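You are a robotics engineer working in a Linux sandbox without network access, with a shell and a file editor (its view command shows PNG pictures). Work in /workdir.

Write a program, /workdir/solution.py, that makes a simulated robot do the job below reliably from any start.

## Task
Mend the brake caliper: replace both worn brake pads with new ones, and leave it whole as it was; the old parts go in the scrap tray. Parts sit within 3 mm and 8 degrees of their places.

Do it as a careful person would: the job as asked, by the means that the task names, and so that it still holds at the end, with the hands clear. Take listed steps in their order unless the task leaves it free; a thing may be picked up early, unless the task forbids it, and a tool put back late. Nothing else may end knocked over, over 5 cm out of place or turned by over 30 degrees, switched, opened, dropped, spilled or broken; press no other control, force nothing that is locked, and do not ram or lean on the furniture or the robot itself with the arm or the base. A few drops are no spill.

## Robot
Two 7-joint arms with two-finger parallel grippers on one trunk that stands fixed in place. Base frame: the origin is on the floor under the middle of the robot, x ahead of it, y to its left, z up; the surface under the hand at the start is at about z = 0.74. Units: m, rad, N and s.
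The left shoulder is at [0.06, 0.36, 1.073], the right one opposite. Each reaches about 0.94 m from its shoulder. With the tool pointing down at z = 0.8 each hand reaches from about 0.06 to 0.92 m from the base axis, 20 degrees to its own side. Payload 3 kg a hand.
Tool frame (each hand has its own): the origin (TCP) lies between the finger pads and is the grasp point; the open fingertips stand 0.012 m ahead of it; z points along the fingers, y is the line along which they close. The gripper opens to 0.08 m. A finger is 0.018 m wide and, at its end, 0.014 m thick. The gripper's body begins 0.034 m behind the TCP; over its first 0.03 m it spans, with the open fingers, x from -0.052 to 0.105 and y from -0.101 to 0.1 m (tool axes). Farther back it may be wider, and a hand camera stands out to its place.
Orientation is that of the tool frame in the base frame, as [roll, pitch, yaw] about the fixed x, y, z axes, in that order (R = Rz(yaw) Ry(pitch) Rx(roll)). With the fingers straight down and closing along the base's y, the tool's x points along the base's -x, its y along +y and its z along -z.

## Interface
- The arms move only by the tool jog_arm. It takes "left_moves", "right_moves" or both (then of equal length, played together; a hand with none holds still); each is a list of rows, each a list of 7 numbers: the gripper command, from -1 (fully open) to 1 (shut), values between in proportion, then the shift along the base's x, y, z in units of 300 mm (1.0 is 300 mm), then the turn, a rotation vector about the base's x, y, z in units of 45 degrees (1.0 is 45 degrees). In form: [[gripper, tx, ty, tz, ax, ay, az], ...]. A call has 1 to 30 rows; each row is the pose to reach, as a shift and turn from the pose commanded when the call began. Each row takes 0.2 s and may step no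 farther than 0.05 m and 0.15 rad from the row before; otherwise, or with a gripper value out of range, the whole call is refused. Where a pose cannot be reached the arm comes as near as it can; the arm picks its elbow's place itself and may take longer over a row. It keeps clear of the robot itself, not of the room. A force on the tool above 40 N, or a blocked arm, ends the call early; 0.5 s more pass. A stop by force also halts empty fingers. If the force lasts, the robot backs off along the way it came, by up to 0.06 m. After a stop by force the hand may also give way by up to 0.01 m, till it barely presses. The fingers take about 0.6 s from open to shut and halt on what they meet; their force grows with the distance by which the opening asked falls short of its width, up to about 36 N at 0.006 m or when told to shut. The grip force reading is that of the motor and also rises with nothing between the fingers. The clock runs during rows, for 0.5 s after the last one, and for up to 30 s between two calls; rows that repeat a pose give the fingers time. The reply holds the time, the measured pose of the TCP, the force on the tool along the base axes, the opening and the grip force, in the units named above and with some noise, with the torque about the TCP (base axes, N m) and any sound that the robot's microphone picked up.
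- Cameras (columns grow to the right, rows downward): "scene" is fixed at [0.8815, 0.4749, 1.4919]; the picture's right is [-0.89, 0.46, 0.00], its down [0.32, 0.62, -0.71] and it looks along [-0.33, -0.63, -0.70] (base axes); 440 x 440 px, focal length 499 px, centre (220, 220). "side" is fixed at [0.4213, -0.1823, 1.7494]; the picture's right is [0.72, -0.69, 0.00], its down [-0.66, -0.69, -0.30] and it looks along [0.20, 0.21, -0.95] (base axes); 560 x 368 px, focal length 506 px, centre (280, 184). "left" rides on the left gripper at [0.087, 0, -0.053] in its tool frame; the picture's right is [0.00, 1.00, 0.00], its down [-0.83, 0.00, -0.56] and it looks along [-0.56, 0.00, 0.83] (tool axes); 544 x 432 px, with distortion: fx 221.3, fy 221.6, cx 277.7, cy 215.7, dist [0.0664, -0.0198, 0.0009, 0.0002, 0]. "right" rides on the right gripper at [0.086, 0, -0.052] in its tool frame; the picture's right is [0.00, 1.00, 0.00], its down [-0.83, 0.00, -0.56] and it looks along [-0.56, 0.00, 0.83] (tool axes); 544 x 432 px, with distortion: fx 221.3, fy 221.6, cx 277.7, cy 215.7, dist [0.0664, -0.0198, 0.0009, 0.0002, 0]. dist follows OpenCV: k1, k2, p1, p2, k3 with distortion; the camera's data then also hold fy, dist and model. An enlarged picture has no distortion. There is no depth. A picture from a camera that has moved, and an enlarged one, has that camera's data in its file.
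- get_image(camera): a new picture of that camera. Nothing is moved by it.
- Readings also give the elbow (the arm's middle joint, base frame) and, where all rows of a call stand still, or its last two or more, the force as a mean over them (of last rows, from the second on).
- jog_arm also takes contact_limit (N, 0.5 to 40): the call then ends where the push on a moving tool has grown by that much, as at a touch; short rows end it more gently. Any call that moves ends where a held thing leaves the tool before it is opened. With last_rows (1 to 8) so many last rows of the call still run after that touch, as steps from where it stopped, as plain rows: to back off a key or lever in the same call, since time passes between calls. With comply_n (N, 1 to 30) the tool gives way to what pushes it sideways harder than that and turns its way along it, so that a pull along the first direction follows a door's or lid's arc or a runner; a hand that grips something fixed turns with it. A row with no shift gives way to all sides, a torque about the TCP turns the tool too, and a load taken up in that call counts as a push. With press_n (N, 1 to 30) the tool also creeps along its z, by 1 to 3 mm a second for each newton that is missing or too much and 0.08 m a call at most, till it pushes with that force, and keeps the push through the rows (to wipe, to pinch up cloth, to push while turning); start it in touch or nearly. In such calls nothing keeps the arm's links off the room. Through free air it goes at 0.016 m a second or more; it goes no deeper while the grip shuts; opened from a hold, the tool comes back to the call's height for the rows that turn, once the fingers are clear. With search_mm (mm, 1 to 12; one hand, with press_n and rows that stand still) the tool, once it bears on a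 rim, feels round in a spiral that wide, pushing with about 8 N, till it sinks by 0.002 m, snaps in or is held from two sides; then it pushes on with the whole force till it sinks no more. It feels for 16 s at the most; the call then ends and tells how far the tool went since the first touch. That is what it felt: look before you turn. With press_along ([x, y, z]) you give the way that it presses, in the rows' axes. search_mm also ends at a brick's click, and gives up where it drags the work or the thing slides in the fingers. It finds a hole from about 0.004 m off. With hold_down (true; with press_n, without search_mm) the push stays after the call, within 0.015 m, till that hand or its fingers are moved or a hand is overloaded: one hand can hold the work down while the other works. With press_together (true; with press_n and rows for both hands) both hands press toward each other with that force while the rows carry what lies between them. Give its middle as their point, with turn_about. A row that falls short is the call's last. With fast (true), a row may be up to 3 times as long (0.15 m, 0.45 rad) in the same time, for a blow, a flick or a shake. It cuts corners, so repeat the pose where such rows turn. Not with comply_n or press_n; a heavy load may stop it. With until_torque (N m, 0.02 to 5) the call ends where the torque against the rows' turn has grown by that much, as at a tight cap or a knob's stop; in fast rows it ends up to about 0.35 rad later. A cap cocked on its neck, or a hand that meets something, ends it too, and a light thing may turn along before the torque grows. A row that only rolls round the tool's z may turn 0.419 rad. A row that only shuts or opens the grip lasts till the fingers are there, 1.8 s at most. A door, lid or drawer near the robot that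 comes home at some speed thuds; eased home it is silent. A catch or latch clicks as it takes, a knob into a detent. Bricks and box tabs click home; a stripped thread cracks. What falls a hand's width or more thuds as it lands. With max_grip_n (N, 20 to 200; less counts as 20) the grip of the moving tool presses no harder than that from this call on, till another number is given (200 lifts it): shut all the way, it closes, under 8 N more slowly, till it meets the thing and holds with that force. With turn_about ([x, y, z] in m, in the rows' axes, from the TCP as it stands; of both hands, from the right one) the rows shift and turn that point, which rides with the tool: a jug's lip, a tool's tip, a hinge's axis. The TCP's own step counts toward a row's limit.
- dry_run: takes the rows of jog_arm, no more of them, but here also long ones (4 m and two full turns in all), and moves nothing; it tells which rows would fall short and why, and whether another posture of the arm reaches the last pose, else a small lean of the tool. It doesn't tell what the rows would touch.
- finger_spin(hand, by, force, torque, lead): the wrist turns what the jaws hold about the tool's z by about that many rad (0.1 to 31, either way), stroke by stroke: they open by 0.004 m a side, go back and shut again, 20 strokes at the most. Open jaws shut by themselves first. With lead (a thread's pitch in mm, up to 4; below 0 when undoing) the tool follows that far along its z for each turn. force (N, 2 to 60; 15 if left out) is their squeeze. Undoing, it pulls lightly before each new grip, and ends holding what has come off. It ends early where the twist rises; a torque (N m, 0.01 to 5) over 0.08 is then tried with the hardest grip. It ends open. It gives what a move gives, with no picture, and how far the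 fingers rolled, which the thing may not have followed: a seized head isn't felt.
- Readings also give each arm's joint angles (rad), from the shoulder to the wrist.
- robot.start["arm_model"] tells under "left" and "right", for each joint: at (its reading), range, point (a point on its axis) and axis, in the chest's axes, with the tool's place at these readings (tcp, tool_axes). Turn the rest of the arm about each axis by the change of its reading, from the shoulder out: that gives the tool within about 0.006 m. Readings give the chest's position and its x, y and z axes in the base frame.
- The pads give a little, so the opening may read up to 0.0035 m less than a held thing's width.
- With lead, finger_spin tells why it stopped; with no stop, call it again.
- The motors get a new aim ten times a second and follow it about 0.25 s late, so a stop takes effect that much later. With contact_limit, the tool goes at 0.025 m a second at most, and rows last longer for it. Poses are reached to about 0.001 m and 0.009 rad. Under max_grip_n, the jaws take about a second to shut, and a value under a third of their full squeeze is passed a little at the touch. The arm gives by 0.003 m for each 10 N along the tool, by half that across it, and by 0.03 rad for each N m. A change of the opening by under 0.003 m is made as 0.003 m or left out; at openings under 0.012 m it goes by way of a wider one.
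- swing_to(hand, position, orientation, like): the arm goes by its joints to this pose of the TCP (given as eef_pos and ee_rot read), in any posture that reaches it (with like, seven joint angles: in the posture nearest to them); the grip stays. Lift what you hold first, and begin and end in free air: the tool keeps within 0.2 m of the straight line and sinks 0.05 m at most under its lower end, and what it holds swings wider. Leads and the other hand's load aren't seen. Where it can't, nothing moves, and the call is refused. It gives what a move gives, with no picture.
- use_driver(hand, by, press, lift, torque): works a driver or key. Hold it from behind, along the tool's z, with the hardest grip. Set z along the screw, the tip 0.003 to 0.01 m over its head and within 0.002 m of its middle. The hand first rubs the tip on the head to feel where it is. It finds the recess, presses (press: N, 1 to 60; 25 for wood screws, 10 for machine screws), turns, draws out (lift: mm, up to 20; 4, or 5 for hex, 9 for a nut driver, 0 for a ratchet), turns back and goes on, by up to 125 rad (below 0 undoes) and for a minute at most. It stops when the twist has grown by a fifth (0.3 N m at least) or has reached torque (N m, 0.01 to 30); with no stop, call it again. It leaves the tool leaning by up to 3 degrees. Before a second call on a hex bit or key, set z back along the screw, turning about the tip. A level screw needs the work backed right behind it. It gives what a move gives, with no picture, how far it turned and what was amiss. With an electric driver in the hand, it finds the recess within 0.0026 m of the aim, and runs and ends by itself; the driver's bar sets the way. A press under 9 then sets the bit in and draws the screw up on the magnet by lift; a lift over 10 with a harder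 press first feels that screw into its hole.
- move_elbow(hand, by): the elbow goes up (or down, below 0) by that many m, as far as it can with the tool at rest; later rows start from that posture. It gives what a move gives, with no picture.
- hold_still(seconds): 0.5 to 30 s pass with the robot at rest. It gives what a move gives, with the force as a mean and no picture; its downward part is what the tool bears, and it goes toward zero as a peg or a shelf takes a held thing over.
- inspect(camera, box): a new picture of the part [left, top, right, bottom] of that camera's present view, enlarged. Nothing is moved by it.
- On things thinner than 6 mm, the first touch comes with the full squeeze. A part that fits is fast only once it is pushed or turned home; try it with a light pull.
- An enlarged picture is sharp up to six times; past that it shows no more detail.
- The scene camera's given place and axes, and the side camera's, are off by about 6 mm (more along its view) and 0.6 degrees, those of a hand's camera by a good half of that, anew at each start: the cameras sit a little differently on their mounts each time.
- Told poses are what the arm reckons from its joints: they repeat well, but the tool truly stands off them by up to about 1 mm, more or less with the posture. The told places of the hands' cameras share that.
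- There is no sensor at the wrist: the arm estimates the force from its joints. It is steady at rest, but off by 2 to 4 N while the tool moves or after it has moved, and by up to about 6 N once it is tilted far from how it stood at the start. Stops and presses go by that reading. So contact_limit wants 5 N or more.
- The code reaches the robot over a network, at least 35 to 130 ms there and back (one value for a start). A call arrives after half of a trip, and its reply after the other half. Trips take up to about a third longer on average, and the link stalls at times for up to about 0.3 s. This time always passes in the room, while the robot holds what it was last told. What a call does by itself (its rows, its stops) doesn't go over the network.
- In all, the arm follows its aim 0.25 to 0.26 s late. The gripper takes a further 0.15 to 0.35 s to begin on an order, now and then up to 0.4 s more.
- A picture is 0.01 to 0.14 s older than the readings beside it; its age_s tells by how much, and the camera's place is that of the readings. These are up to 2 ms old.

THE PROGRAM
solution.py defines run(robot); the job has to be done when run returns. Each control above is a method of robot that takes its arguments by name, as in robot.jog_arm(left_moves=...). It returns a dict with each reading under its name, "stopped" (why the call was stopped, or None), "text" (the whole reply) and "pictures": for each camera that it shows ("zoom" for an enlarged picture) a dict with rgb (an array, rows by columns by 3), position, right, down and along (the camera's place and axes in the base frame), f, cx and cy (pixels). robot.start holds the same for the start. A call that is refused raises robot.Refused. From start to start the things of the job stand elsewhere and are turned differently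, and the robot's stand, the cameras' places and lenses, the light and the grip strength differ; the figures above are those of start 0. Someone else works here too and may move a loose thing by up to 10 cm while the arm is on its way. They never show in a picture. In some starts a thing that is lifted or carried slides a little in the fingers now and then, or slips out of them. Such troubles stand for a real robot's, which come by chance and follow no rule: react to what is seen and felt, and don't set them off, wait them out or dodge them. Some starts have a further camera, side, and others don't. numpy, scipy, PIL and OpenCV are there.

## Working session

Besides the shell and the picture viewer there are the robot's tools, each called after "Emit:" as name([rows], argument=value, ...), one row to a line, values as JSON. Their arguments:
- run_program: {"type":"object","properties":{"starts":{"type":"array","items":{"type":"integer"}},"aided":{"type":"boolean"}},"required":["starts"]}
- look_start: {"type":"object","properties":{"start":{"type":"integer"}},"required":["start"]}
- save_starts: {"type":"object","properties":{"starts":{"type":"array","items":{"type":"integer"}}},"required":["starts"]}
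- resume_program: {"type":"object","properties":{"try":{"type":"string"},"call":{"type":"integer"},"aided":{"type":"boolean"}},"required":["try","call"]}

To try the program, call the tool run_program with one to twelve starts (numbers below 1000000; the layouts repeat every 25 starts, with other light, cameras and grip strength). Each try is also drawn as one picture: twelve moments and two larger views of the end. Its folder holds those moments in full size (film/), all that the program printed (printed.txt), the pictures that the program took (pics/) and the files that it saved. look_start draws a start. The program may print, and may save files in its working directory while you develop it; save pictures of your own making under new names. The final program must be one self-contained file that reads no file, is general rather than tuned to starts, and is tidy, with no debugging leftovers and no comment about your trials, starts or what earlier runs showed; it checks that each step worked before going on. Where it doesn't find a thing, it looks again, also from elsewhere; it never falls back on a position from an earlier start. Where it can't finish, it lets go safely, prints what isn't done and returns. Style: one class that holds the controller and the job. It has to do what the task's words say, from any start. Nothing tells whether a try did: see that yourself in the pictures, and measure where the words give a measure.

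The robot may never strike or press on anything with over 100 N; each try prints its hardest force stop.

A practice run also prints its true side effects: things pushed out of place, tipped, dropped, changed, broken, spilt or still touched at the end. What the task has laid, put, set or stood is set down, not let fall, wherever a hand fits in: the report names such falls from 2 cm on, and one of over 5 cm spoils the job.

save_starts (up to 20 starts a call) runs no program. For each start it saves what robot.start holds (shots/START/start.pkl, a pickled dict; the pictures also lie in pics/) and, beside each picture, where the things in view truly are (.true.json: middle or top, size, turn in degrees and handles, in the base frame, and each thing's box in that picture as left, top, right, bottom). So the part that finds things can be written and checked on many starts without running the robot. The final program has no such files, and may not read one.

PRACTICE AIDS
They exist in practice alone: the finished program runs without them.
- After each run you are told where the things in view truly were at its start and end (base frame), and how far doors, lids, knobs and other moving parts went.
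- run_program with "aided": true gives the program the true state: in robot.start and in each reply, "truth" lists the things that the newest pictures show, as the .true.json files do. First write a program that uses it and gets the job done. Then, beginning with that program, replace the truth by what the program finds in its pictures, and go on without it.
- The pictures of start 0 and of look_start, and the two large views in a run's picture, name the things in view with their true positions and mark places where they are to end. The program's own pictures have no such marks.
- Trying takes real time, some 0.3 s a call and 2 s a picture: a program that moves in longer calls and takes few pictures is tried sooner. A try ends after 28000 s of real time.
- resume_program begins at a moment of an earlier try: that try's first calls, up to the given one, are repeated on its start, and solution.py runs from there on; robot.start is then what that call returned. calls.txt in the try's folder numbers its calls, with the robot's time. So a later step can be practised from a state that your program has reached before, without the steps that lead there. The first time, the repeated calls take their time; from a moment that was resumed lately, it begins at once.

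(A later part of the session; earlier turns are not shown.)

```bash
cd /workdir; grep -v "settle\|^    r\|^    l" runs/015_start1/log.txt | cut -c1-260 | head -230
```

```text
C [755. -10. 810.]
lean {'left': 8, 'right': 0}
LOOK high 0
      T new brake pad (0.729, 0.259, 0.776) -90.0 3
      T new brake pad (0.729, 0.191, 0.776) -90.0 3
      T dust cover (0.755, -0.01, 0.828) -90.0 0
      T leaflet (1.024, 0.036, 0.873) -76.0 0
      T scrap tray (0.745, -0.275, 0.754) -90.0 0
LOOK fingers 1
LOOK fingers 2
LOOK fingers 3
LOOK caliper 4
LOOK caliper 5
LOOK caliper 6
LOOK high 7
LOOK fingers 8
LOOK fingers 9
LOOK fingers 10
LOOK caliper 11
LOOK caliper 12
LOOK caliper 13
LOOK cover seated 14
   grip r t 38.4 [754.7   -9.5  827.1   -0.09  -0.29  -0.32] err [ 0.2 -0.7  0.3] F [0.4, 4.0, 0.5] w 0.0617 g 30.6 ['heard: pop']
LOOK cover gripped 15
      T dust cover (0.755, -0.011, 0.828) -90.0 0
   lift r t 41.6 [755.2  -10.5  867.2   -0.21  -0.29  -0.21] err [-0.3  0.3  0.2] F [-0.4, 2.1, -0.7] w 0.0617 g 30.5 
LOOK cover lifted 16
      T pad pin (0.749, -0.01, 0.819) -90.0 90
      T dust cover (0.755, -0.011, 0.868) -90.0 0
LOOK cover carried 17
      T dust cover (0.596, -0.121, 0.771) -90.0 0
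   down r t 46.8 [ 595.3  -119.6   757.     -0.21   -0.17   -0.21] err [-0.3 -0.4 -3. ] F [0.2, 1.1, -0.5] w 0.0617 g 30.0 ["stopped in row 6 (right hand): the force on the tool changed by as much as was asked; the commanded pose now lies on the row's line, as
LOOK cover parked 18
      T dust cover (0.595, -0.121, 0.758) -90.0 0
LOOK pin seated 19
      T pad spring (0.755, -0.01, 0.816) -90.0 0
      T worn brake pad (0.746, -0.01, 0.8) -90.0 0
      T worn brake pad (0.764, -0.01, 0.8) 90.0 0
   grip r t 58.8 [721.4   -9.   828.8   -0.03   0.11   0.09] err [ 0.  -0.5  0. ] F [1.9, 3.1, -0.3] w 0.0106 g 30.2 
LOOK pin gripped 20
      T pad pin (0.749, -0.01, 0.819) -89.0 90
   pull r t 62.6 [661.   -10.   829.3   -0.03  -0.     0.21] err [ 0.4  0.5 -0.5] F [0.1, 1.9, 0.1] w 0.0106 g 30.2 ['heard: pop']
LOOK pin out 21
      T pad pin (0.688, -0.011, 0.819) -89.0 90
   lift r t 64.6 [660.7  -10.2  869.    -0.03   0.11   0.21] err [ 0.7  0.7 -0.2] F [0.3, 1.7, -1.1] w 0.0106 g 30.5 
LOOK pin lifted 22
      T pad pin (0.688, -0.011, 0.859) -89.0 90
LOOK pin carried 23
      T pad pin (0.592, -0.001, 0.755) -90.0 91
   down r t 69.1 [564.2   -0.5  755.7    0.21  -0.17   0.09] err [ 0.8  0.5 -7.2] F [0.9, 0.9, 1.7] w 0.0106 g 30.4 ["stopped in row 5 (right hand): the force on the tool changed by as much as was asked; the commanded pose now lies on the row's line, as far al
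LOOK pin parked 24
      T pad pin (0.592, -0.002, 0.745) -90.0 86
LOOK spring seated 25
   grip r t 81.1 [754.4   -9.2  826.1   -0.09  -0.11  -0.21] err [ 0.  -1.1 -0.1] F [0.3, 4.4, -0.1] w 0.0511 g 30.1 
LOOK spring gripped 26
      T pad spring (0.755, -0.011, 0.817) -90.0 0
   lift r t 84.2 [754.7  -10.4  865.8   -0.09  -0.11  -0.32] err [-0.3  0.1  0.2] F [0.8, 2.5, -1.7] w 0.0511 g 30.1 
LOOK spring lifted 27
      T pad spring (0.755, -0.011, 0.857) -90.0 0
LOOK spring carried 28
      T pad spring (0.616, 0.069, 0.759) -90.0 0
   down r t 89.4 [615.5   70.2  756.    -0.09  -0.11  -0.21] err [-0.5 -0.2 -4. ] F [0.9, 1.3, 0.7] w 0.0511 g 30.0 ["stopped in row 6 (right hand): the force on the tool changed by as much as was asked; the commanded pose now lies on the row's line, as far al
LOOK spring parked 29
      T pad spring (0.616, 0.069, 0.746) -90.0 0
LOOK old seated 30
   grip r t 100.9 [745.    -9.4  825.8   -0.21   0.     0.44] err [ 0.5 -0.2 -0.4] F [0.6, 1.1, 1.2] w 0.0197 g 18.6 
   lift r t 104.4 [744.9   -9.6  890.7   -0.21   0.11   0.44] err [ 0.6  0.  -0.3] F [0.6, 2.3, -0.6] w 0.0197 g 18.0 
LOOK old lifted 31
      T worn brake pad (0.745, -0.01, 0.865) -90.0 0
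LOOK tray 32
      T worn brake pad (0.745, -0.276, 0.865) -90.0 0
   touch r t 110.8 [ 747.8  -310.2   793.7    -0.21  -25.1     0.21] err [-0.41  0.2  -3.21] F [0.1, 1.9, 5.6] w 0.0197 g 17.5 
   arc r t 111.8 [ 743.5  -310.4   791.7     0.09  -22.52   -0.02] err [-0.25  0.4  -2.37] F [0.8, 2.1, 3.7] w 0.0197 g 18.2 
   arc r t 112.7 [ 739.7  -309.6   788.6     0.09  -19.31   -0.02] err [-0.39 -0.4  -1.78] F [0.8, 1.8, 3.4] w 0.0197 g 17.9 
   arc r t 113.9 [ 732.1  -309.9   782.2     0.09  -12.09    0.09] err [ 0.07 -0.1  -1.37] F [1.4, 1.7, 2.9] w 0.0197 g 18.5 
   arc r t 115.0 [ 726.1  -309.8   774.7     0.09   -6.42    0.15] err [ 0.08 -0.2  -1.01] F [1.5, 1.6, 2.1] w 0.0197 g 18.0 
   arc r t 116.2 [ 721.7  -310.2   766.8     0.09   -0.17    0.32] err [-0.19  0.2  -1.19] F [0.5, 1.5, 2.6] w 0.0197 g 18.4 
   arc r t 117.1 [ 719.6  -310.2   760.5     0.03   -0.17    0.21] err [-0.48  0.2  -0.97] F [-0.4, 1.1, 3.0] w 0.0199 g 18.6 
LOOK laid 33
      T worn brake pad (0.738, -0.311, 0.751) -90.0 80
LOOK in tray 34
      T worn brake pad (0.737, -0.311, 0.746) -90.0 90
LOOK old seated 35
   grip r t 129.5 [764.9   -9.5  825.7    0.09   0.11   0.21] err [ 0.3 -0.5 -0.9] F [2.7, 3.2, 1.8] w 0.0197 g 18.1 
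   lift r t 133.0 [765.3  -10.5  889.3    0.09   0.17   0.09] err [-0.1  0.5  0.5] F [1.1, 2.5, -1.3] w 0.0197 g 17.8 
LOOK old lifted 36
      T worn brake pad (0.764, -0.011, 0.864) 90.0 0
LOOK tray 37
      T worn brake pad (0.743, -0.276, 0.865) 90.0 0
   touch r t 139.4 [ 747.5  -240.2   793.5     0.09  -25.5     0.26] err [-0.11  0.2  -3.01] F [0.3, 0.9, 4.6] w 0.0197 g 17.9 
   arc r t 140.4 [ 743.8  -239.7   791.2     0.21  -22.4     0.21] err [-0.55 -0.3  -1.87] F [0.6, 2.4, 4.0] w 0.0199 g 17.6 
   arc r t 141.3 [ 739.6  -239.7   788.4     0.32  -19.31    0.09] err [-0.29 -0.3  -1.58] F [0.5, 3.5, 3.8] w 0.0199 g 18.5 
   arc r t 142.5 [ 732.   -239.9   781.7     0.21  -12.26    0.32] err [ 0.17 -0.1  -0.87] F [0.4, 2.3, 3.5] w 0.0197 g 18.3 
   arc r t 143.6 [ 726.3  -239.8   774.6     0.03   -6.02    0.26] err [-0.12 -0.2  -0.91] F [0.4, 1.1, 3.4] w 0.0197 g 18.8 
   arc r t 144.8 [ 721.8  -240.    766.4     0.21   -0.52    0.32] err [-0.29  0.   -0.79] F [0.3, 2.3, 4.0] w 0.0197 g 18.1 
   arc r t 145.7 [ 718.8  -240.    760.6     0.02   -0.11    0.32] err [ 0.32  0.   -1.07] F [1.2, 1.7, 2.6] w 0.0199 g 18.0 
LOOK laid 38
      T worn brake pad (0.737, -0.241, 0.75) 90.0 81
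LOOK in tray 39
      T worn brake pad (0.736, -0.241, 0.746) 90.0 90
LOOK rack 40
LOOK rack side 41
LOOK rack above 42
   grip l t 166.9 [ 728.8   191.5   802.5    -0.21  -11.12 -179.71] err [ 0.11 -0.1  -0.14] F [1.1, -2.4, -0.3] w 0.0194 g 30.1 
LOOK new gripped 43
   lift l t 170.1 [ 728.5   191.5   852.4    -0.09  -11.12 -179.71] err [ 0.41 -0.1  -0.04] F [0.3, -1.9, -1.3] w 0.0194 g 29.6 
LOOK new lifted 44
      T new brake pad (0.729, 0.191, 0.871) -90.0 3
LOOK new above 45
      T new brake pad (0.762, -0.01, 0.858) 90.0 0
   insert l t 185.8 [764.3  -10.5  826.7   -0.26  -7.91   0.21] err [ 0.09  0.7  -2.23] F [-2.8, -1.8, 3.2] w 0.0194 g 30.3 
LOOK new in 46
      T new brake pad (0.762, -0.01, 0.8) 90.0 0
LOOK rack 47
LOOK rack above 48
   grip l t 198.2 [728.7  259.1  802.7    0.03  -4.98   0.09] err [-0.29 -0.1  -0.24] F [1.0, 0.3, 2.1] w 0.0194 g 29.2 
LOOK new gripped 49
   lift l t 201.4 [729.   258.8  852.1    0.03  -4.93   0.09] err [-0.59  0.2   0.36] F [-1.9, -1.3, -0.9] w 0.0194 g 29.7 
LOOK new lifted 50
      T new brake pad (0.729, 0.259, 0.871) -90.0 3
LOOK new above 51
      T new brake pad (0.748, -0.009, 0.858) -90.0 0
   insert l t 211.3 [746.1   -9.5  826.5   -0.09  -8.14   0.32] err [-0.13  0.2  -1.83] F [1.6, -2.2, 4.4] w 0.0194 g 29.8 
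LOOK new in 52
      T new brake pad (0.748, -0.01, 0.8) -90.0 0
LOOK spring waiting 53
      T new brake pad (0.748, -0.01, 0.8) -90.0 1
   grip r t 228.1 [615.5   69.4  756.7   -0.21   0.11  -0.09] err [-0.2 -0.2 -0.3] F [0.1, 1.2, -0.2] w 0.0511 g 29.9 
LOOK spring picked 54
      T pad spring (0.616, 0.068, 0.776) -90.0 0
LOOK spring before 55
      T pad spring (0.755, -0.011, 0.845) -90.0 0
   fit r t 239.3 [754.3   -8.8  826.6   -0.21   0.11   0.32] err [-0.1 -0.5 -2.7] F [-0.9, 0.8, 1.2] w 0.0511 g 30.0 ["stopped in row 11 (right hand): the force on the tool changed by as much as was asked; the commanded pose now lies on the row's line, as far 
   short by [-0.2  0.8 -0.2]
LOOK spring done 56
      T new brake pad (0.749, -0.01, 0.8) -90.0 1
LOOK pin waiting 57
   grip r t 250.6 [564.1   -2.1  753.7    0.09   4.13  -0.09] err [-0.01  0.5   0.37] F [0.3, 2.3, 0.8] w 0.0108 g 30.0 
LOOK pin picked 58
      T pad pin (0.592, -0.003, 0.775) -91.0 86
LOOK pin before 59
      T pad pin (0.695, -0.011, 0.819) -90.0 90
   fit r t 264.0 [721.4   -8.6  825.8   -0.21   0.69   0.09] err [10.25 -0.8   0.67] F [-3.8, 0.7, 1.1] w 0.0108 g 29.6 ['heard: snap', "stopped in row 22 (right hand): the force on the tool changed by as much as was asked; the commanded pose now lies on the r
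   short by [ 0.85  1.5  -0.72]
LOOK pin done 60
      T pad pin (0.749, -0.01, 0.819) -90.0 91
LOOK cover waiting 61
   grip r t 275.7 [ 595.2  -120.7   757.4    -0.09   -0.11   -0.38] err [-0.9  1.1 -0.3] F [-0.4, 0.3, 1.0] w 0.0617 g 30.4 
LOOK cover picked 62
      T dust cover (0.596, -0.122, 0.788) -90.0 0
LOOK cover before 63
      T dust cover (0.755, -0.01, 0.856) -90.0 0
   fit r t 287.6 [754.8   -9.   827.5   -0.03  -0.29  -0.21] err [ -0.5   0.5 -14.2] F [-11.4, -2.0, 24.2] w 0.0617 g 30.1 ['heard: snap']
   short by [-0.4  0.7  0.1]
LOOK cover done 64
```

Emit:
run_program(starts=[2,4,5,6,7,8,9,10,11,25], aided=true)

```text
start 2: the program ran to its end; ended at 305 s after 325 calls; force stops 0; side effects: none; picture: runs/016_start2/film.png
truly, at the start (base frame, m): new brake pad middle [0.729, 0.259, 0.776], turned -90.0 degrees; new brake pad middle [0.729, 0.191, 0.776], turned -90.0 degrees; dust cover middle [0.755, -0.01, 0.828], turned -90.0 degrees; scrap tray top [0.745, -0.275, 0.744], turned -90.0 degrees; scrap tray middle [0.745, -0.275, 0.754], turned -90.0 degrees
truly, at the end (base frame, m): new brake pad middle [0.749, -0.01, 0.8], turned -90.0 degrees; new brake pad middle [0.762, -0.01, 0.8], turned 90.0 degrees; dust cover middle [0.755, -0.01, 0.828], turned -90.0 degrees; worn brake pad middle [0.738, -0.309, 0.746], turned -89.0 degrees; worn brake pad middle [0.737, -0.239, 0.746], turned 91.0 degrees; scrap tray top [0.745, -0.275, 0.744], turned -90.0 degrees; leaflet middle [0.997, -0.071, 0.873], turned -100.0 degrees; scrap tray middle [0.745, -0.275, 0.754], turned -90.0 degrees

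start 4: the program ran to its end; ended at 314 s after 324 calls; force stops 0; side effects: none; picture: runs/016_start4/film.png
truly, at the start (base frame, m): new brake pad middle [0.579, 0.209, 0.776], turned -90.0 degrees; new brake pad middle [0.579, 0.141, 0.776], turned -90.0 degrees; dust cover middle [0.605, -0.06, 0.828], turned -90.0 degrees; scrap tray top [0.595, -0.325, 0.744], turned -90.0 degrees; leaflet middle [0.833, 0.021, 0.873], turned -86.0 degrees; scrap tray middle [0.595, -0.325, 0.754], turned -90.0 degrees
truly, at the end (base frame, m): new brake pad middle [0.599, -0.06, 0.8], turned -90.0 degrees; new brake pad middle [0.612, -0.06, 0.8], turned 90.0 degrees; dust cover middle [0.605, -0.06, 0.828], turned -90.0 degrees; worn brake pad middle [0.589, -0.36, 0.746], turned -90.0 degrees; worn brake pad middle [0.587, -0.29, 0.746], turned 90.0 degrees; scrap tray top [0.595, -0.325, 0.744], turned -90.0 degrees; leaflet middle [0.833, 0.021, 0.873], turned -86.0 degrees; scrap tray middle [0.595, -0.325, 0.754], turned -90.0 degrees

start 5: the program ran to its end; ended at 304 s after 323 calls; force stops 0; side effects: none; picture: runs/016_start5/film.png
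truly, at the start (base frame, m): new brake pad middle [0.679, 0.259, 0.776], turned -90.0 degrees; new brake pad middle [0.679, 0.191, 0.776], turned -90.0 degrees; dust cover middle [0.705, -0.01, 0.828], turned -90.0 degrees; scrap tray top [0.695, -0.275, 0.744], turned -90.0 degrees; scrap tray middle [0.695, -0.275, 0.754], turned -90.0 degrees
truly, at the end (base frame, m): new brake pad middle [0.699, -0.01, 0.8], turned -90.0 degrees; new brake pad middle [0.712, -0.01, 0.8], turned 90.0 degrees; dust cover middle [0.705, -0.01, 0.828], turned -90.0 degrees; worn brake pad middle [0.688, -0.31, 0.746], turned -90.0 degrees; worn brake pad middle [0.687, -0.241, 0.746], turned 90.0 degrees; scrap tray top [0.695, -0.275, 0.744], turned -90.0 degrees; leaflet middle [0.936, -0.051, 0.873], turned -95.0 degrees; scrap tray middle [0.695, -0.275, 0.754], turned -90.0 degrees

start 6: the program ran to its end; ended at 299 s after 322 calls; force stops 0; side effects: none; picture: runs/016_start6/film.png
truly, at the start (base frame, m): new brake pad middle [0.579, 0.259, 0.776], turned -90.0 degrees; new brake pad middle [0.579, 0.191, 0.776], turned -90.0 degrees; dust cover middle [0.605, -0.01, 0.828], turned -90.0 degrees; scrap tray top [0.595, -0.275, 0.744], turned -90.0 degrees; scrap tray middle [0.595, -0.275, 0.754], turned -90.0 degrees; leaflet middle [0.841, -0.075, 0.873], turned -84.0 degrees
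truly, at the end (base frame, m): new brake pad middle [0.599, -0.01, 0.8], turned -90.0 degrees; new brake pad middle [0.612, -0.01, 0.801], turned 90.0 degrees; pad pin middle [0.58, -0.01, 0.818], turned -90.0 degrees; dust cover middle [0.608, -0.01, 0.833], turned -90.0 degrees; worn brake pad middle [0.588, -0.311, 0.746], turned -90.0 degrees; worn brake pad middle [0.589, -0.24, 0.746], turned 90.0 degrees; scrap tray top [0.595, -0.275, 0.744], turned -90.0 degrees; leaflet middle [0.841, -0.075, 0.873], turned -84.0 degrees; scrap tray middle [0.595, -0.275, 0.754], turned -90.0 degrees

start 7: the program ran to its end; ended at 302 s after 324 calls; force stops 0; side effects: none; picture: runs/016_start7/film.png
truly, at the start (base frame, m): new brake pad middle [0.629, 0.359, 0.776], turned -90.0 degrees; new brake pad middle [0.629, 0.291, 0.776], turned -90.0 degrees; dust cover middle [0.655, 0.09, 0.828], turned -90.0 degrees; scrap tray top [0.645, -0.175, 0.744], turned -90.0 degrees; scrap tray middle [0.645, -0.175, 0.754], turned -90.0 degrees; leaflet middle [0.916, 0.025, 0.873], turned -102.0 degrees
truly, at the end (base frame, m): new brake pad middle [0.649, 0.09, 0.8], turned -90.0 degrees; new brake pad middle [0.661, 0.09, 0.8], turned 90.0 degrees; dust cover middle [0.655, 0.09, 0.828], turned -90.0 degrees; worn brake pad middle [0.637, -0.21, 0.746], turned -90.0 degrees; worn brake pad middle [0.638, -0.14, 0.746], turned 90.0 degrees; scrap tray top [0.645, -0.175, 0.744], turned -90.0 degrees; leaflet middle [0.916, 0.025, 0.873], turned -102.0 degrees; scrap tray middle [0.645, -0.175, 0.754], turned -90.0 degrees; black plug middle [0.527, -0.485, 0.746], turned -180.0 degrees; blue plug middle [0.459, -0.5, 0.746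], turned -180.0 degrees; yellow plug middle [0.597, -0.495, 0.746], turned -180.0 degrees

start 8: the program ran to its end; ended at 189 s after 217 calls; force stops 0; side effects: new pad is still touched; picture: runs/016_start8/film.png
truly, at the start (base frame, m): new brake pad middle [0.729, 0.309, 0.776], turned -90.0 degrees; new brake pad middle [0.729, 0.241, 0.776], turned -90.0 degrees; dust cover middle [0.755, 0.04, 0.828], turned -90.0 degrees; scrap tray top [0.745, -0.225, 0.744], turned -90.0 degrees; scrap tray middle [0.745, -0.225, 0.754], turned -90.0 degrees
truly, at the end (base frame, m): new brake pad middle [0.729, 0.309, 0.776], turned -90.0 degrees; new brake pad middle [0.763, 0.04, 0.858], turned 90.0 degrees; pad spring middle [0.616, -0.04, 0.746], turned -90.0 degrees; pad pin middle [0.594, 0.029, 0.745], turned -90.0 degrees; dust cover middle [0.595, 0.15, 0.758], turned -90.0 degrees; worn brake pad middle [0.737, -0.26, 0.746], turned -90.0 degrees; worn brake pad middle [0.764, 0.04, 0.8], turned 90.0 degrees; scrap tray top [0.745, -0.225, 0.744], turned -90.0 degrees; leaflet middle [0.996, 0.002, 0.873], turned -94.0 degrees; scrap tray middle [0.745, -0.225, 0.754], turned -90.0 degrees; blue plug middle [0.559, -0.55, 0.746], turned -180.0 degrees; black plug middle [0.627, -0.535, 0.746], turned -180.0 degrees; yellow plug middle [0.697, -0.545, 0.746], turned -180.0 degrees

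start 9: the program ran to its end; ended at 299 s after 323 calls; force stops 0; side effects: none; picture: runs/016_start9/film.png
truly, at the start (base frame, m): new brake pad middle [0.679, 0.259, 0.776], turned -90.0 degrees; new brake pad middle [0.679, 0.191, 0.776], turned -90.0 degrees; dust cover middle [0.705, -0.01, 0.828], turned -90.0 degrees; scrap tray top [0.695, -0.275, 0.744], turned -90.0 degrees; scrap tray middle [0.695, -0.275, 0.754], turned -90.0 degrees
truly, at the end (base frame, m): new brake pad middle [0.699, -0.01, 0.8], turned -90.0 degrees; new brake pad middle [0.712, -0.01, 0.8], turned 90.0 degrees; dust cover middle [0.705, -0.01, 0.828], turned -90.0 degrees; worn brake pad middle [0.688, -0.24, 0.746], turned 90.0 degrees; scrap tray top [0.695, -0.275, 0.744], turned -90.0 degrees; leaflet middle [0.967, 0.069, 0.873], turned -90.0 degrees; scrap tray middle [0.695, -0.275, 0.754], turned -90.0 degrees

start 10: the program ran to its end; ended at 191 s after 216 calls; force stops 0; side effects: new pad is still touched; picture: runs/016_start10/film.png
truly, at the start (base frame, m): new brake pad middle [0.579, 0.309, 0.776], turned -90.0 degrees; new brake pad middle [0.579, 0.241, 0.776], turned -90.0 degrees; dust cover middle [0.605, 0.04, 0.828], turned -90.0 degrees; scrap tray top [0.595, -0.225, 0.744], turned -90.0 degrees; scrap tray middle [0.595, -0.225, 0.754], turned -90.0 degrees; leaflet middle [0.839, -0.014, 0.873], turned -95.0 degrees
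truly, at the end (base frame, m): new brake pad middle [0.579, 0.309, 0.776], turned -90.0 degrees; new brake pad middle [0.613, 0.039, 0.838], turned 90.0 degrees; pad spring middle [0.466, -0.04, 0.746], turned -90.0 degrees; pad pin middle [0.444, 0.029, 0.745], turned -89.0 degrees; dust cover middle [0.445, 0.149, 0.758], turned -90.0 degrees; worn brake pad middle [0.588, -0.261, 0.746], turned -90.0 degrees; worn brake pad middle [0.588, -0.19, 0.746], turned 90.0 degrees; scrap tray top [0.595, -0.225, 0.744], turned -90.0 degrees; leaflet middle [0.839, -0.014, 0.873], turned -95.0 degrees; scrap tray middle [0.595, -0.225, 0.754], turned -90.0 degrees; black plug middle [0.477, -0.535, 0.746], turned -180.0 degrees; yellow plug middle [0.547, -0.545, 0.746], turned -180.0 degrees; blue plug middle [0.409, -0.55, 0.746], turned -180.0 degrees

start 11: the program ran to its end; ended at 185 s after 218 calls; force stops 1, the hardest at 49 N; side effects: new pad is still touched; picture: runs/016_start11/film.png
truly, at the start (base frame, m): new brake pad middle [0.579, 0.359, 0.776], turned -90.0 degrees; new brake pad middle [0.579, 0.291, 0.776], turned -90.0 degrees; dust cover middle [0.605, 0.09, 0.828], turned -90.0 degrees; scrap tray top [0.595, -0.175, 0.744], turned -90.0 degrees; scrap tray middle [0.595, -0.175, 0.754], turned -90.0 degrees; leaflet middle [0.852, 0.12, 0.873], turned -80.0 degrees
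truly, at the end (base frame, m): new brake pad middle [0.579, 0.359, 0.776], turned -90.0 degrees; new brake pad middle [0.613, 0.09, 0.857], turned 90.0 degrees; pad spring middle [0.605, 0.091, 0.816], turned -90.0 degrees; pad pin middle [0.599, 0.09, 0.819], turned -90.0 degrees; dust cover middle [0.465, 0.01, 0.758], turned -90.0 degrees; worn brake pad middle [0.596, 0.09, 0.8], turned -90.0 degrees; worn brake pad middle [0.615, 0.09, 0.8], turned 90.0 degrees; scrap tray top [0.595, -0.175, 0.744], turned -90.0 degrees; leaflet middle [0.852, 0.12, 0.873], turned -80.0 degrees; black plug middle [0.477, -0.485, 0.746], turned -180.0 degrees; scrap tray middle [0.595, -0.175, 0.754], turned -90.0 degrees; yellow plug middle [0.547, -0.495, 0.746], turned -180.0 degrees; blue plug middle [0.409, -0.5, 0.746], turned -180.0 degrees

start 25: the program ran to its end; ended at 192 s after 214 calls; force stops 0; side effects: none; picture: runs/016_start25/film.png
truly, at the start (base frame, m): new brake pad middle [0.629, 0.209, 0.776], turned -90.0 degrees; new brake pad middle [0.629, 0.141, 0.776], turned -90.0 degrees; dust cover middle [0.655, -0.06, 0.828], turned -90.0 degrees; scrap tray top [0.645, -0.325, 0.744], turned -90.0 degrees; scrap tray middle [0.645, -0.325, 0.754], turned -90.0 degrees
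truly, at the end (base frame, m): new brake pad middle [0.629, 0.209, 0.776], turned -90.0 degrees; new brake pad middle [0.629, 0.141, 0.776], turned -90.0 degrees; pad spring middle [0.514, 0.021, 0.746], turned -90.0 degrees; pad pin middle [0.493, -0.051, 0.745], turned -90.0 degrees; dust cover middle [0.496, -0.169, 0.758], turned -90.0 degrees; worn brake pad middle [0.637, -0.36, 0.746], turned -90.0 degrees; worn brake pad middle [0.64, -0.29, 0.746], turned 90.0 degrees; scrap tray top [0.645, -0.325, 0.744], turned -90.0 degrees; leaflet middle [0.916, -0.025, 0.873], turned -83.0 degrees; scrap tray middle [0.645, -0.325, 0.754], turned -90.0 degrees; black plug middle [0.527, -0.635, 0.746], turned -180.0 degrees; blue plug middle [0.459, -0.65, 0.746], turned -180.0 degrees; yellow plug middle [0.597, -0.645, 0.746], turned -180.0 degrees
```

```bash
cd /workdir; f(){ cut -c1-200; }; echo == 6; sed -n '/new above 45/,$p' runs/016_start6/log.txt | grep -v "settle\|^    r\|^    l" | f; echo == 8; sed -n '/old seated 35/,/tray 37/p' runs/016_start8/log.txt | f;  head -2 runs/016_start8/log.txt; echo == 10; sed -n '/rack above 42/,$p' runs/016_start10/log.txt | f; echo == 25;  sed -n '/rack 40/,$p' runs/016_start25/log.txt | f
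```

```text
== 6
LOOK new above 45
      T new brake pad (0.612, -0.011, 0.859) 90.0 0
   insert l t 191.3 [614.1  -10.3  825.3    0.21  -0.29  -0.09] err [-0.38 -0.4  -1.45] F [-0.1, 1.0, 2.2] w 0.0194 g 40.4 ["stopped in row 20 (left hand): the force on the tool changed by as much as 
LOOK new in 46
      T new brake pad (0.613, -0.01, 0.801) 90.0 0
LOOK rack 47
      T new brake pad (0.612, -0.01, 0.8) 90.0 2
LOOK rack above 48
   grip l t 203.3 [578.7  259.   801.6   -0.09   3.09  -0.32] err [0.32 0.2  0.46] F [0.1, 0.6, 2.2] w 0.0194 g 40.2 
LOOK new gripped 49
   lift l t 206.7 [578.6  258.9  851.7   -0.09   3.21  -0.32] err [0.42 0.3  0.36] F [0.3, 0.9, -1.5] w 0.0194 g 40.2 
LOOK new lifted 50
      T new brake pad (0.579, 0.259, 0.871) -90.0 3
LOOK new above 51
      T new brake pad (0.598, -0.009, 0.859) -90.0 0
   insert l t 216.8 [596.7   -9.7  825.6   -0.21  -0.29  -0.38] err [ 0.35  0.7  -1.32] F [-1.0, 0.7, 3.6] w 0.0194 g 39.9 
LOOK new in 52
      T new brake pad (0.599, -0.01, 0.8) -90.0 0
LOOK spring waiting 53
   grip r t 233.9 [465.4   71.3  756.3    0.26   0.11   0.09] err [ 0.2 -0.3  0.1] F [-0.2, 0.6, 0.0] w 0.0507 g 39.5 
LOOK spring picked 54
      T pad spring (0.465, 0.071, 0.777) -90.0 0
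LOOK spring before 55
      T pad spring (0.606, -0.01, 0.844) -90.0 0
   fit r t 244.0 [606.6   -9.1  845.1    0.32   0.11   0.09] err [ -0.6  -0.6 -21.9] F [-2.0, -0.4, 1.4] w 0.0507 g 39.9 ["stopped in row 5 (right hand): the force on the tool changed by as much as wa
   short by [ 1.2  0.6 18.8]
LOOK spring done 56
      T pad spring (0.601, -0.01, 0.816) -91.0 90
LOOK pin waiting 57
   grip r t 256.2 [417.1   -1.1  753.9    0.26   4.18   0.09] err [ 0.89  0.2  -0.23] F [0.9, -0.1, 1.4] w 0.0105 g 40.3 
LOOK pin picked 58
      T pad pin (0.444, -0.002, 0.774) -90.0 86
LOOK pin before 59
      T pad pin (0.545, -0.01, 0.82) -90.0 90
   fit r t 269.8 [571.    -9.6  826.     0.09   0.69   0.32] err [11.51 -0.7   1.27] F [-1.7, 1.3, 0.3] w 0.0036 g 39.8 ["stopped in row 22 (right hand): the force on the tool changed by as much as wa
   short by [ 0.46  0.5  -0.72]
LOOK pin done 60
      T new brake pad (0.612, -0.01, 0.801) 90.0 2
      T pad spring (0.607, -0.01, 0.817) -90.0 89
      T pad pin (0.58, -0.01, 0.819) -89.0 91
LOOK cover waiting 61
   grip r t 282.2 [ 445.2  -121.1   758.4     0.21   -0.06    0.02] err [-0.9  0.8 -1.3] F [0.2, -0.1, 1.2] w 0.0614 g 40.0 
LOOK cover picked 62
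      T dust cover (0.445, -0.122, 0.788) -90.0 0
LOOK cover before 63
      T dust cover (0.604, -0.011, 0.857) -90.0 0
   fit r t 294.5 [608.7   -9.9  833.1    0.21  -0.17  -0.03] err [ -4.5   0.5 -19.5] F [0.7, -1.2, 3.1] w 0.0615 g 40.2 ["stopped in row 15 (right hand): the force on the tool changed by as much as wa
   short by [3.5 0.2 4.7]
LOOK cover done 64
      T pad pin (0.58, -0.01, 0.818) -90.0 91
      T dust cover (0.608, -0.01, 0.833) -90.0 7
== 8
LOOK old seated 35
    r t 132.4 [764.8   40.5  840.1    0.09  -7.62  -0.21] err [-0.05 -0.5   0.2 ] F [2.4, 0.6, -0.8] w 0.0297 g 0.1 
   settle r t 133.1 [764.8   40.4  840.1   -0.09  -8.31   0.38] err [-0.1 -0.9  0.4] F [2.3, 0.5, -1.2] w 0.0297 g 0.1 
    r t 134.3 [764.4   39.4  826.5   -0.09  -8.31   0.32] err [0.3 0.1 0. ] F [-0.4, 0.0, -0.8] w 0.0297 g 0.1 
   grip r t 135.8 [764.3   39.5  826.6   -0.03  -8.31   0.32] err [ 0.4  0.  -0.1] F [-0.7, 0.2, -0.7] w 0.0197 g 17.0 
    r t 137.2 [764.3   39.5  826.6   -0.03  -8.31   0.32] err [ 0.4  0.  -0.1] F [-0.3, 0.2, -0.7] w 0.0197 g 17.3 
   lift r t 138.5 [764.6   39.6  852.    -0.03  -8.37   0.32] err [ 0.1 -0.1 39.5] F [1.7, -1.1, -1.1] w 0.0081 g 0.1 ['stopped in row 4 (right hand): the held thing left the tool; the commanded pose 
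LOOK old lifted 36
      T worn brake pad (0.764, 0.04, 0.8) 91.0 0
    r t 139.5 [764.7   39.7  890.     0.03  -8.42   0.44] err [-0.1 -0.1  0. ] F [0.2, 1.5, -2.3] w 0.0 g 0.1 
    r t 141.5 [ 744.   -224.4   890.3    -0.09   -0.11    0.21] err [ 1.  -0.6 -0.3] F [2.1, 2.5, -1.0] w 0.0 g 0.0 
LOOK tray 37
C [755.  40. 810.]
lean {'left': 0, 'right': 8}
== 10
LOOK rack above 42
    l t 172.3 [578.7  240.8  815.8    0.21  -3.21 180.  ] err [-0.09  0.2  -0.32] F [0.5, 1.4, -0.8] w 0.03 g 0.1 
   settle l t 173.0 [ 578.8   240.9   815.4    -0.09   -2.92 -179.89] err [-0.28  0.3  -0.24] F [-0.7, 1.7, -1.2] w 0.03 g 0.1 
    l t 174.3 [ 578.8   240.9   801.6    -0.09   -2.92 -179.89] err [-0.28  0.3  -0.44] F [-0.7, 1.5, -0.5] w 0.03 g 0.2 
   grip l t 175.3 [ 578.6   240.6   801.1    -0.09   -2.92 -179.89] err [-0.08  0.6   0.06] F [0.2, 1.9, 0.4] w 0.0196 g 37.1 
    l t 176.4 [ 578.5   240.6   801.1    -0.09   -2.92 -179.89] err [0.02 0.6  0.06] F [0.2, 1.8, 0.4] w 0.0196 g 36.7 
LOOK new gripped 43
   lift l t 178.5 [ 578.4   241.    851.6    -0.09   -2.92 -179.89] err [ 0.12  0.2  -0.44] F [0.2, 1.9, -2.7] w 0.0196 g 37.0 
    l t 179.4 [ 578.4   241.7   896.     -0.09   -2.92 -179.89] err [ 0.12 -0.5   0.16] F [-0.7, 1.7, -3.1] w 0.0196 g 37.2 
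LOOK new lifted 44
      T new brake pad (0.579, 0.242, 0.871) -90.0 3
    l t 182.7 [578.6  241.8  896.4   -0.09  -0.29 -90.27] err [-0.08 -0.6  -0.24] F [-0.4, 1.2, -1.9] w 0.0196 g 37.3 
    l t 185.8 [614.    40.5  894.6   -0.03  -0.17  -0.44] err [ 0.09 -0.1   0.4 ] F [0.7, 2.9, -2.4] w 0.0196 g 36.7 
    l t 186.6 [614.1   40.3  883.7   -0.09  -0.23   0.09] err [-0.01  0.1  -0.58] F [0.0, 0.9, -1.1] w 0.0196 g 37.1 
   settle l t 187.4 [614.4   40.7  881.9   -0.09   0.52   0.09] err [-0.32 -0.2   0.63] F [-0.4, 0.6, -1.4] w 0.0196 g 37.5 
   settle l t 188.1 [614.7   40.1  883.6   -0.09   0.23   0.09] err [-0.93  0.1   0.15] F [0.5, 2.1, -2.3] w 0.0196 g 37.3 
LOOK new above 45
      T new brake pad (0.613, 0.04, 0.859) 90.0 0
   insert l t 190.6 [614.1   39.5  863.     0.02  -0.52   0.09] err [ -0.33   0.7  -39.25] F [-1.6, 0.6, -0.2] w 0.0196 g 36.5 ["stopped in row 9 (left hand): the force on the tool changed by as much 
LOOK new in 46
      T new brake pad (0.613, 0.039, 0.838) 90.0 1
CAUGHT
== 25
LOOK rack 40
    l t 164.6 [586.7  177.7  939.4    0.38   0.    -8.97] err [ 41.91 -36.7  -77.92] F [0.0, -0.3, 1.2] w 0.03 g 0.1 ['the left forearm leant on something, up to 17 N', 'hardest press of base, trunk o
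LOOK rack side 41
    l t 166.8 [588.9  176.1  940.     0.84  -0.4  -12.98] err [ 39.71 -35.1  -88.52] F [1.1, -1.2, 0.5] w 0.03 g 0.0 ['the left forearm leant on something, up to 55 N', 'hardest press of base, trunk o
LOOK rack above 42
    l t 168.0 [591.5  173.6  933.5    0.61  -0.4  -23.58] err [  37.11  -32.6  -118.02] F [-0.3, -0.1, 0.7] w 0.03 g 0.0 ['the left forearm leant on something, up to 17 N', 'hardest press of base, tru
   settle l t 169.9 [593.2  170.9  932.5    1.18  -0.8  -28.74] err [  35.41  -29.9  -117.02] F [0.1, 1.6, 0.5] w 0.03 g 0.1 ['the left forearm leant on something, up to 63 N', 'hardest press of base,
    l t 171.1 [593.2  170.8  918.7    1.29  -0.8  -28.8 ] err [ 0.   0.1 -0.2] F [0.7, -0.2, 1.8] w 0.03 g 0.0 ['hardest press of base, trunk or arm so far: 61 N', 'stops so far: 8']
   grip l t 172.3 [593.3  170.9  918.7    1.29  -0.8  -28.8 ] err [-0.1  0.  -0.2] F [0.7, -0.1, 1.7] w 0.0 g 23.0 ['hardest press of base, trunk or arm so far: 61 N', 'stops so far: 8']
    l t 173.4 [593.3  170.9  918.7    1.29  -0.8  -28.8 ] err [-0.1  0.  -0.2] F [0.7, -0.1, 1.7] w 0.0 g 22.7 ['hardest press of base, trunk or arm so far: 61 N', 'stops so far: 8']
LOOK new gripped 43
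   lift l t 175.5 [593.5  171.2  968.7    1.29  -0.8  -28.68] err [-0.3 -0.3 -0.2] F [0.2, 0.6, 1.7] w 0.0 g 22.5 ['hardest press of base, trunk or arm so far: 61 N', 'stops so far: 8']
    l t 176.5 [ 593.2   170.9  1013.6     1.29   -0.92  -28.68] err [ 0.   0.  -0.1] F [1.2, 1.2, 2.1] w 0.0 g 22.8 ['hardest press of base, trunk or arm so far: 61 N', 'stops so far: 8']
LOOK new lifted 44
    l t 179.0 [ 593.6   170.8  1013.6     0.09    0.    -90.22] err [-0.4  0.1 -0.1] F [0.9, -0.3, 1.6] w 0.0 g 22.6 ['hardest press of base, trunk or arm so far: 61 N', 'stops so far: 8']
    l t 180.7 [ 594.5   167.1  1014.1     0.26    0.11  -91.59] err [ 110.9  -257.    -73.39] F [0.5, 0.6, 2.2] w 0.0 g 22.7 ['the left forearm leant on something, up to 27 N', 'hardest press of base,
    l t 181.7 [ 602.4   148.9  1013.7     0.21   -0.29  -99.9 ] err [ 103.   -238.8   -14.99] F [0.5, -0.5, 1.6] w 0.0 g 22.8 ['the left forearm leant on something, up to 18 N', 'hardest press of base
   settle l t 183.4 [ 605.4   144.1  1014.7     0.32   -0.11 -102.19] err [ 100.   -234.    -15.99] F [0.4, -0.1, 1.5] w 0.0 g 22.8 ['the left forearm leant on something, up to 40 N', 'hardest press o
   settle l t 187.2 [702.9  -86.1  999.2    2.84  -3.27 152.78] err [ 2.5  -3.8  -0.49] F [1.3, -1.2, 0.0] w 0.0 g 22.3 ['left hand out of reach, approached as far as the arm can: row 15 (row 15: the 
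LOOK new above 45
   insert l t 191.9 [702.5  -86.3  939.7    2.84  -3.27 152.9 ] err [ 0.4  0.2 -0.5] F [0.7, 0.1, 1.0] w 0.0 g 22.8 ['hardest press of base, trunk or arm so far: 61 N', 'stops so far: 11']
LOOK new in 46
CAUGHT
```

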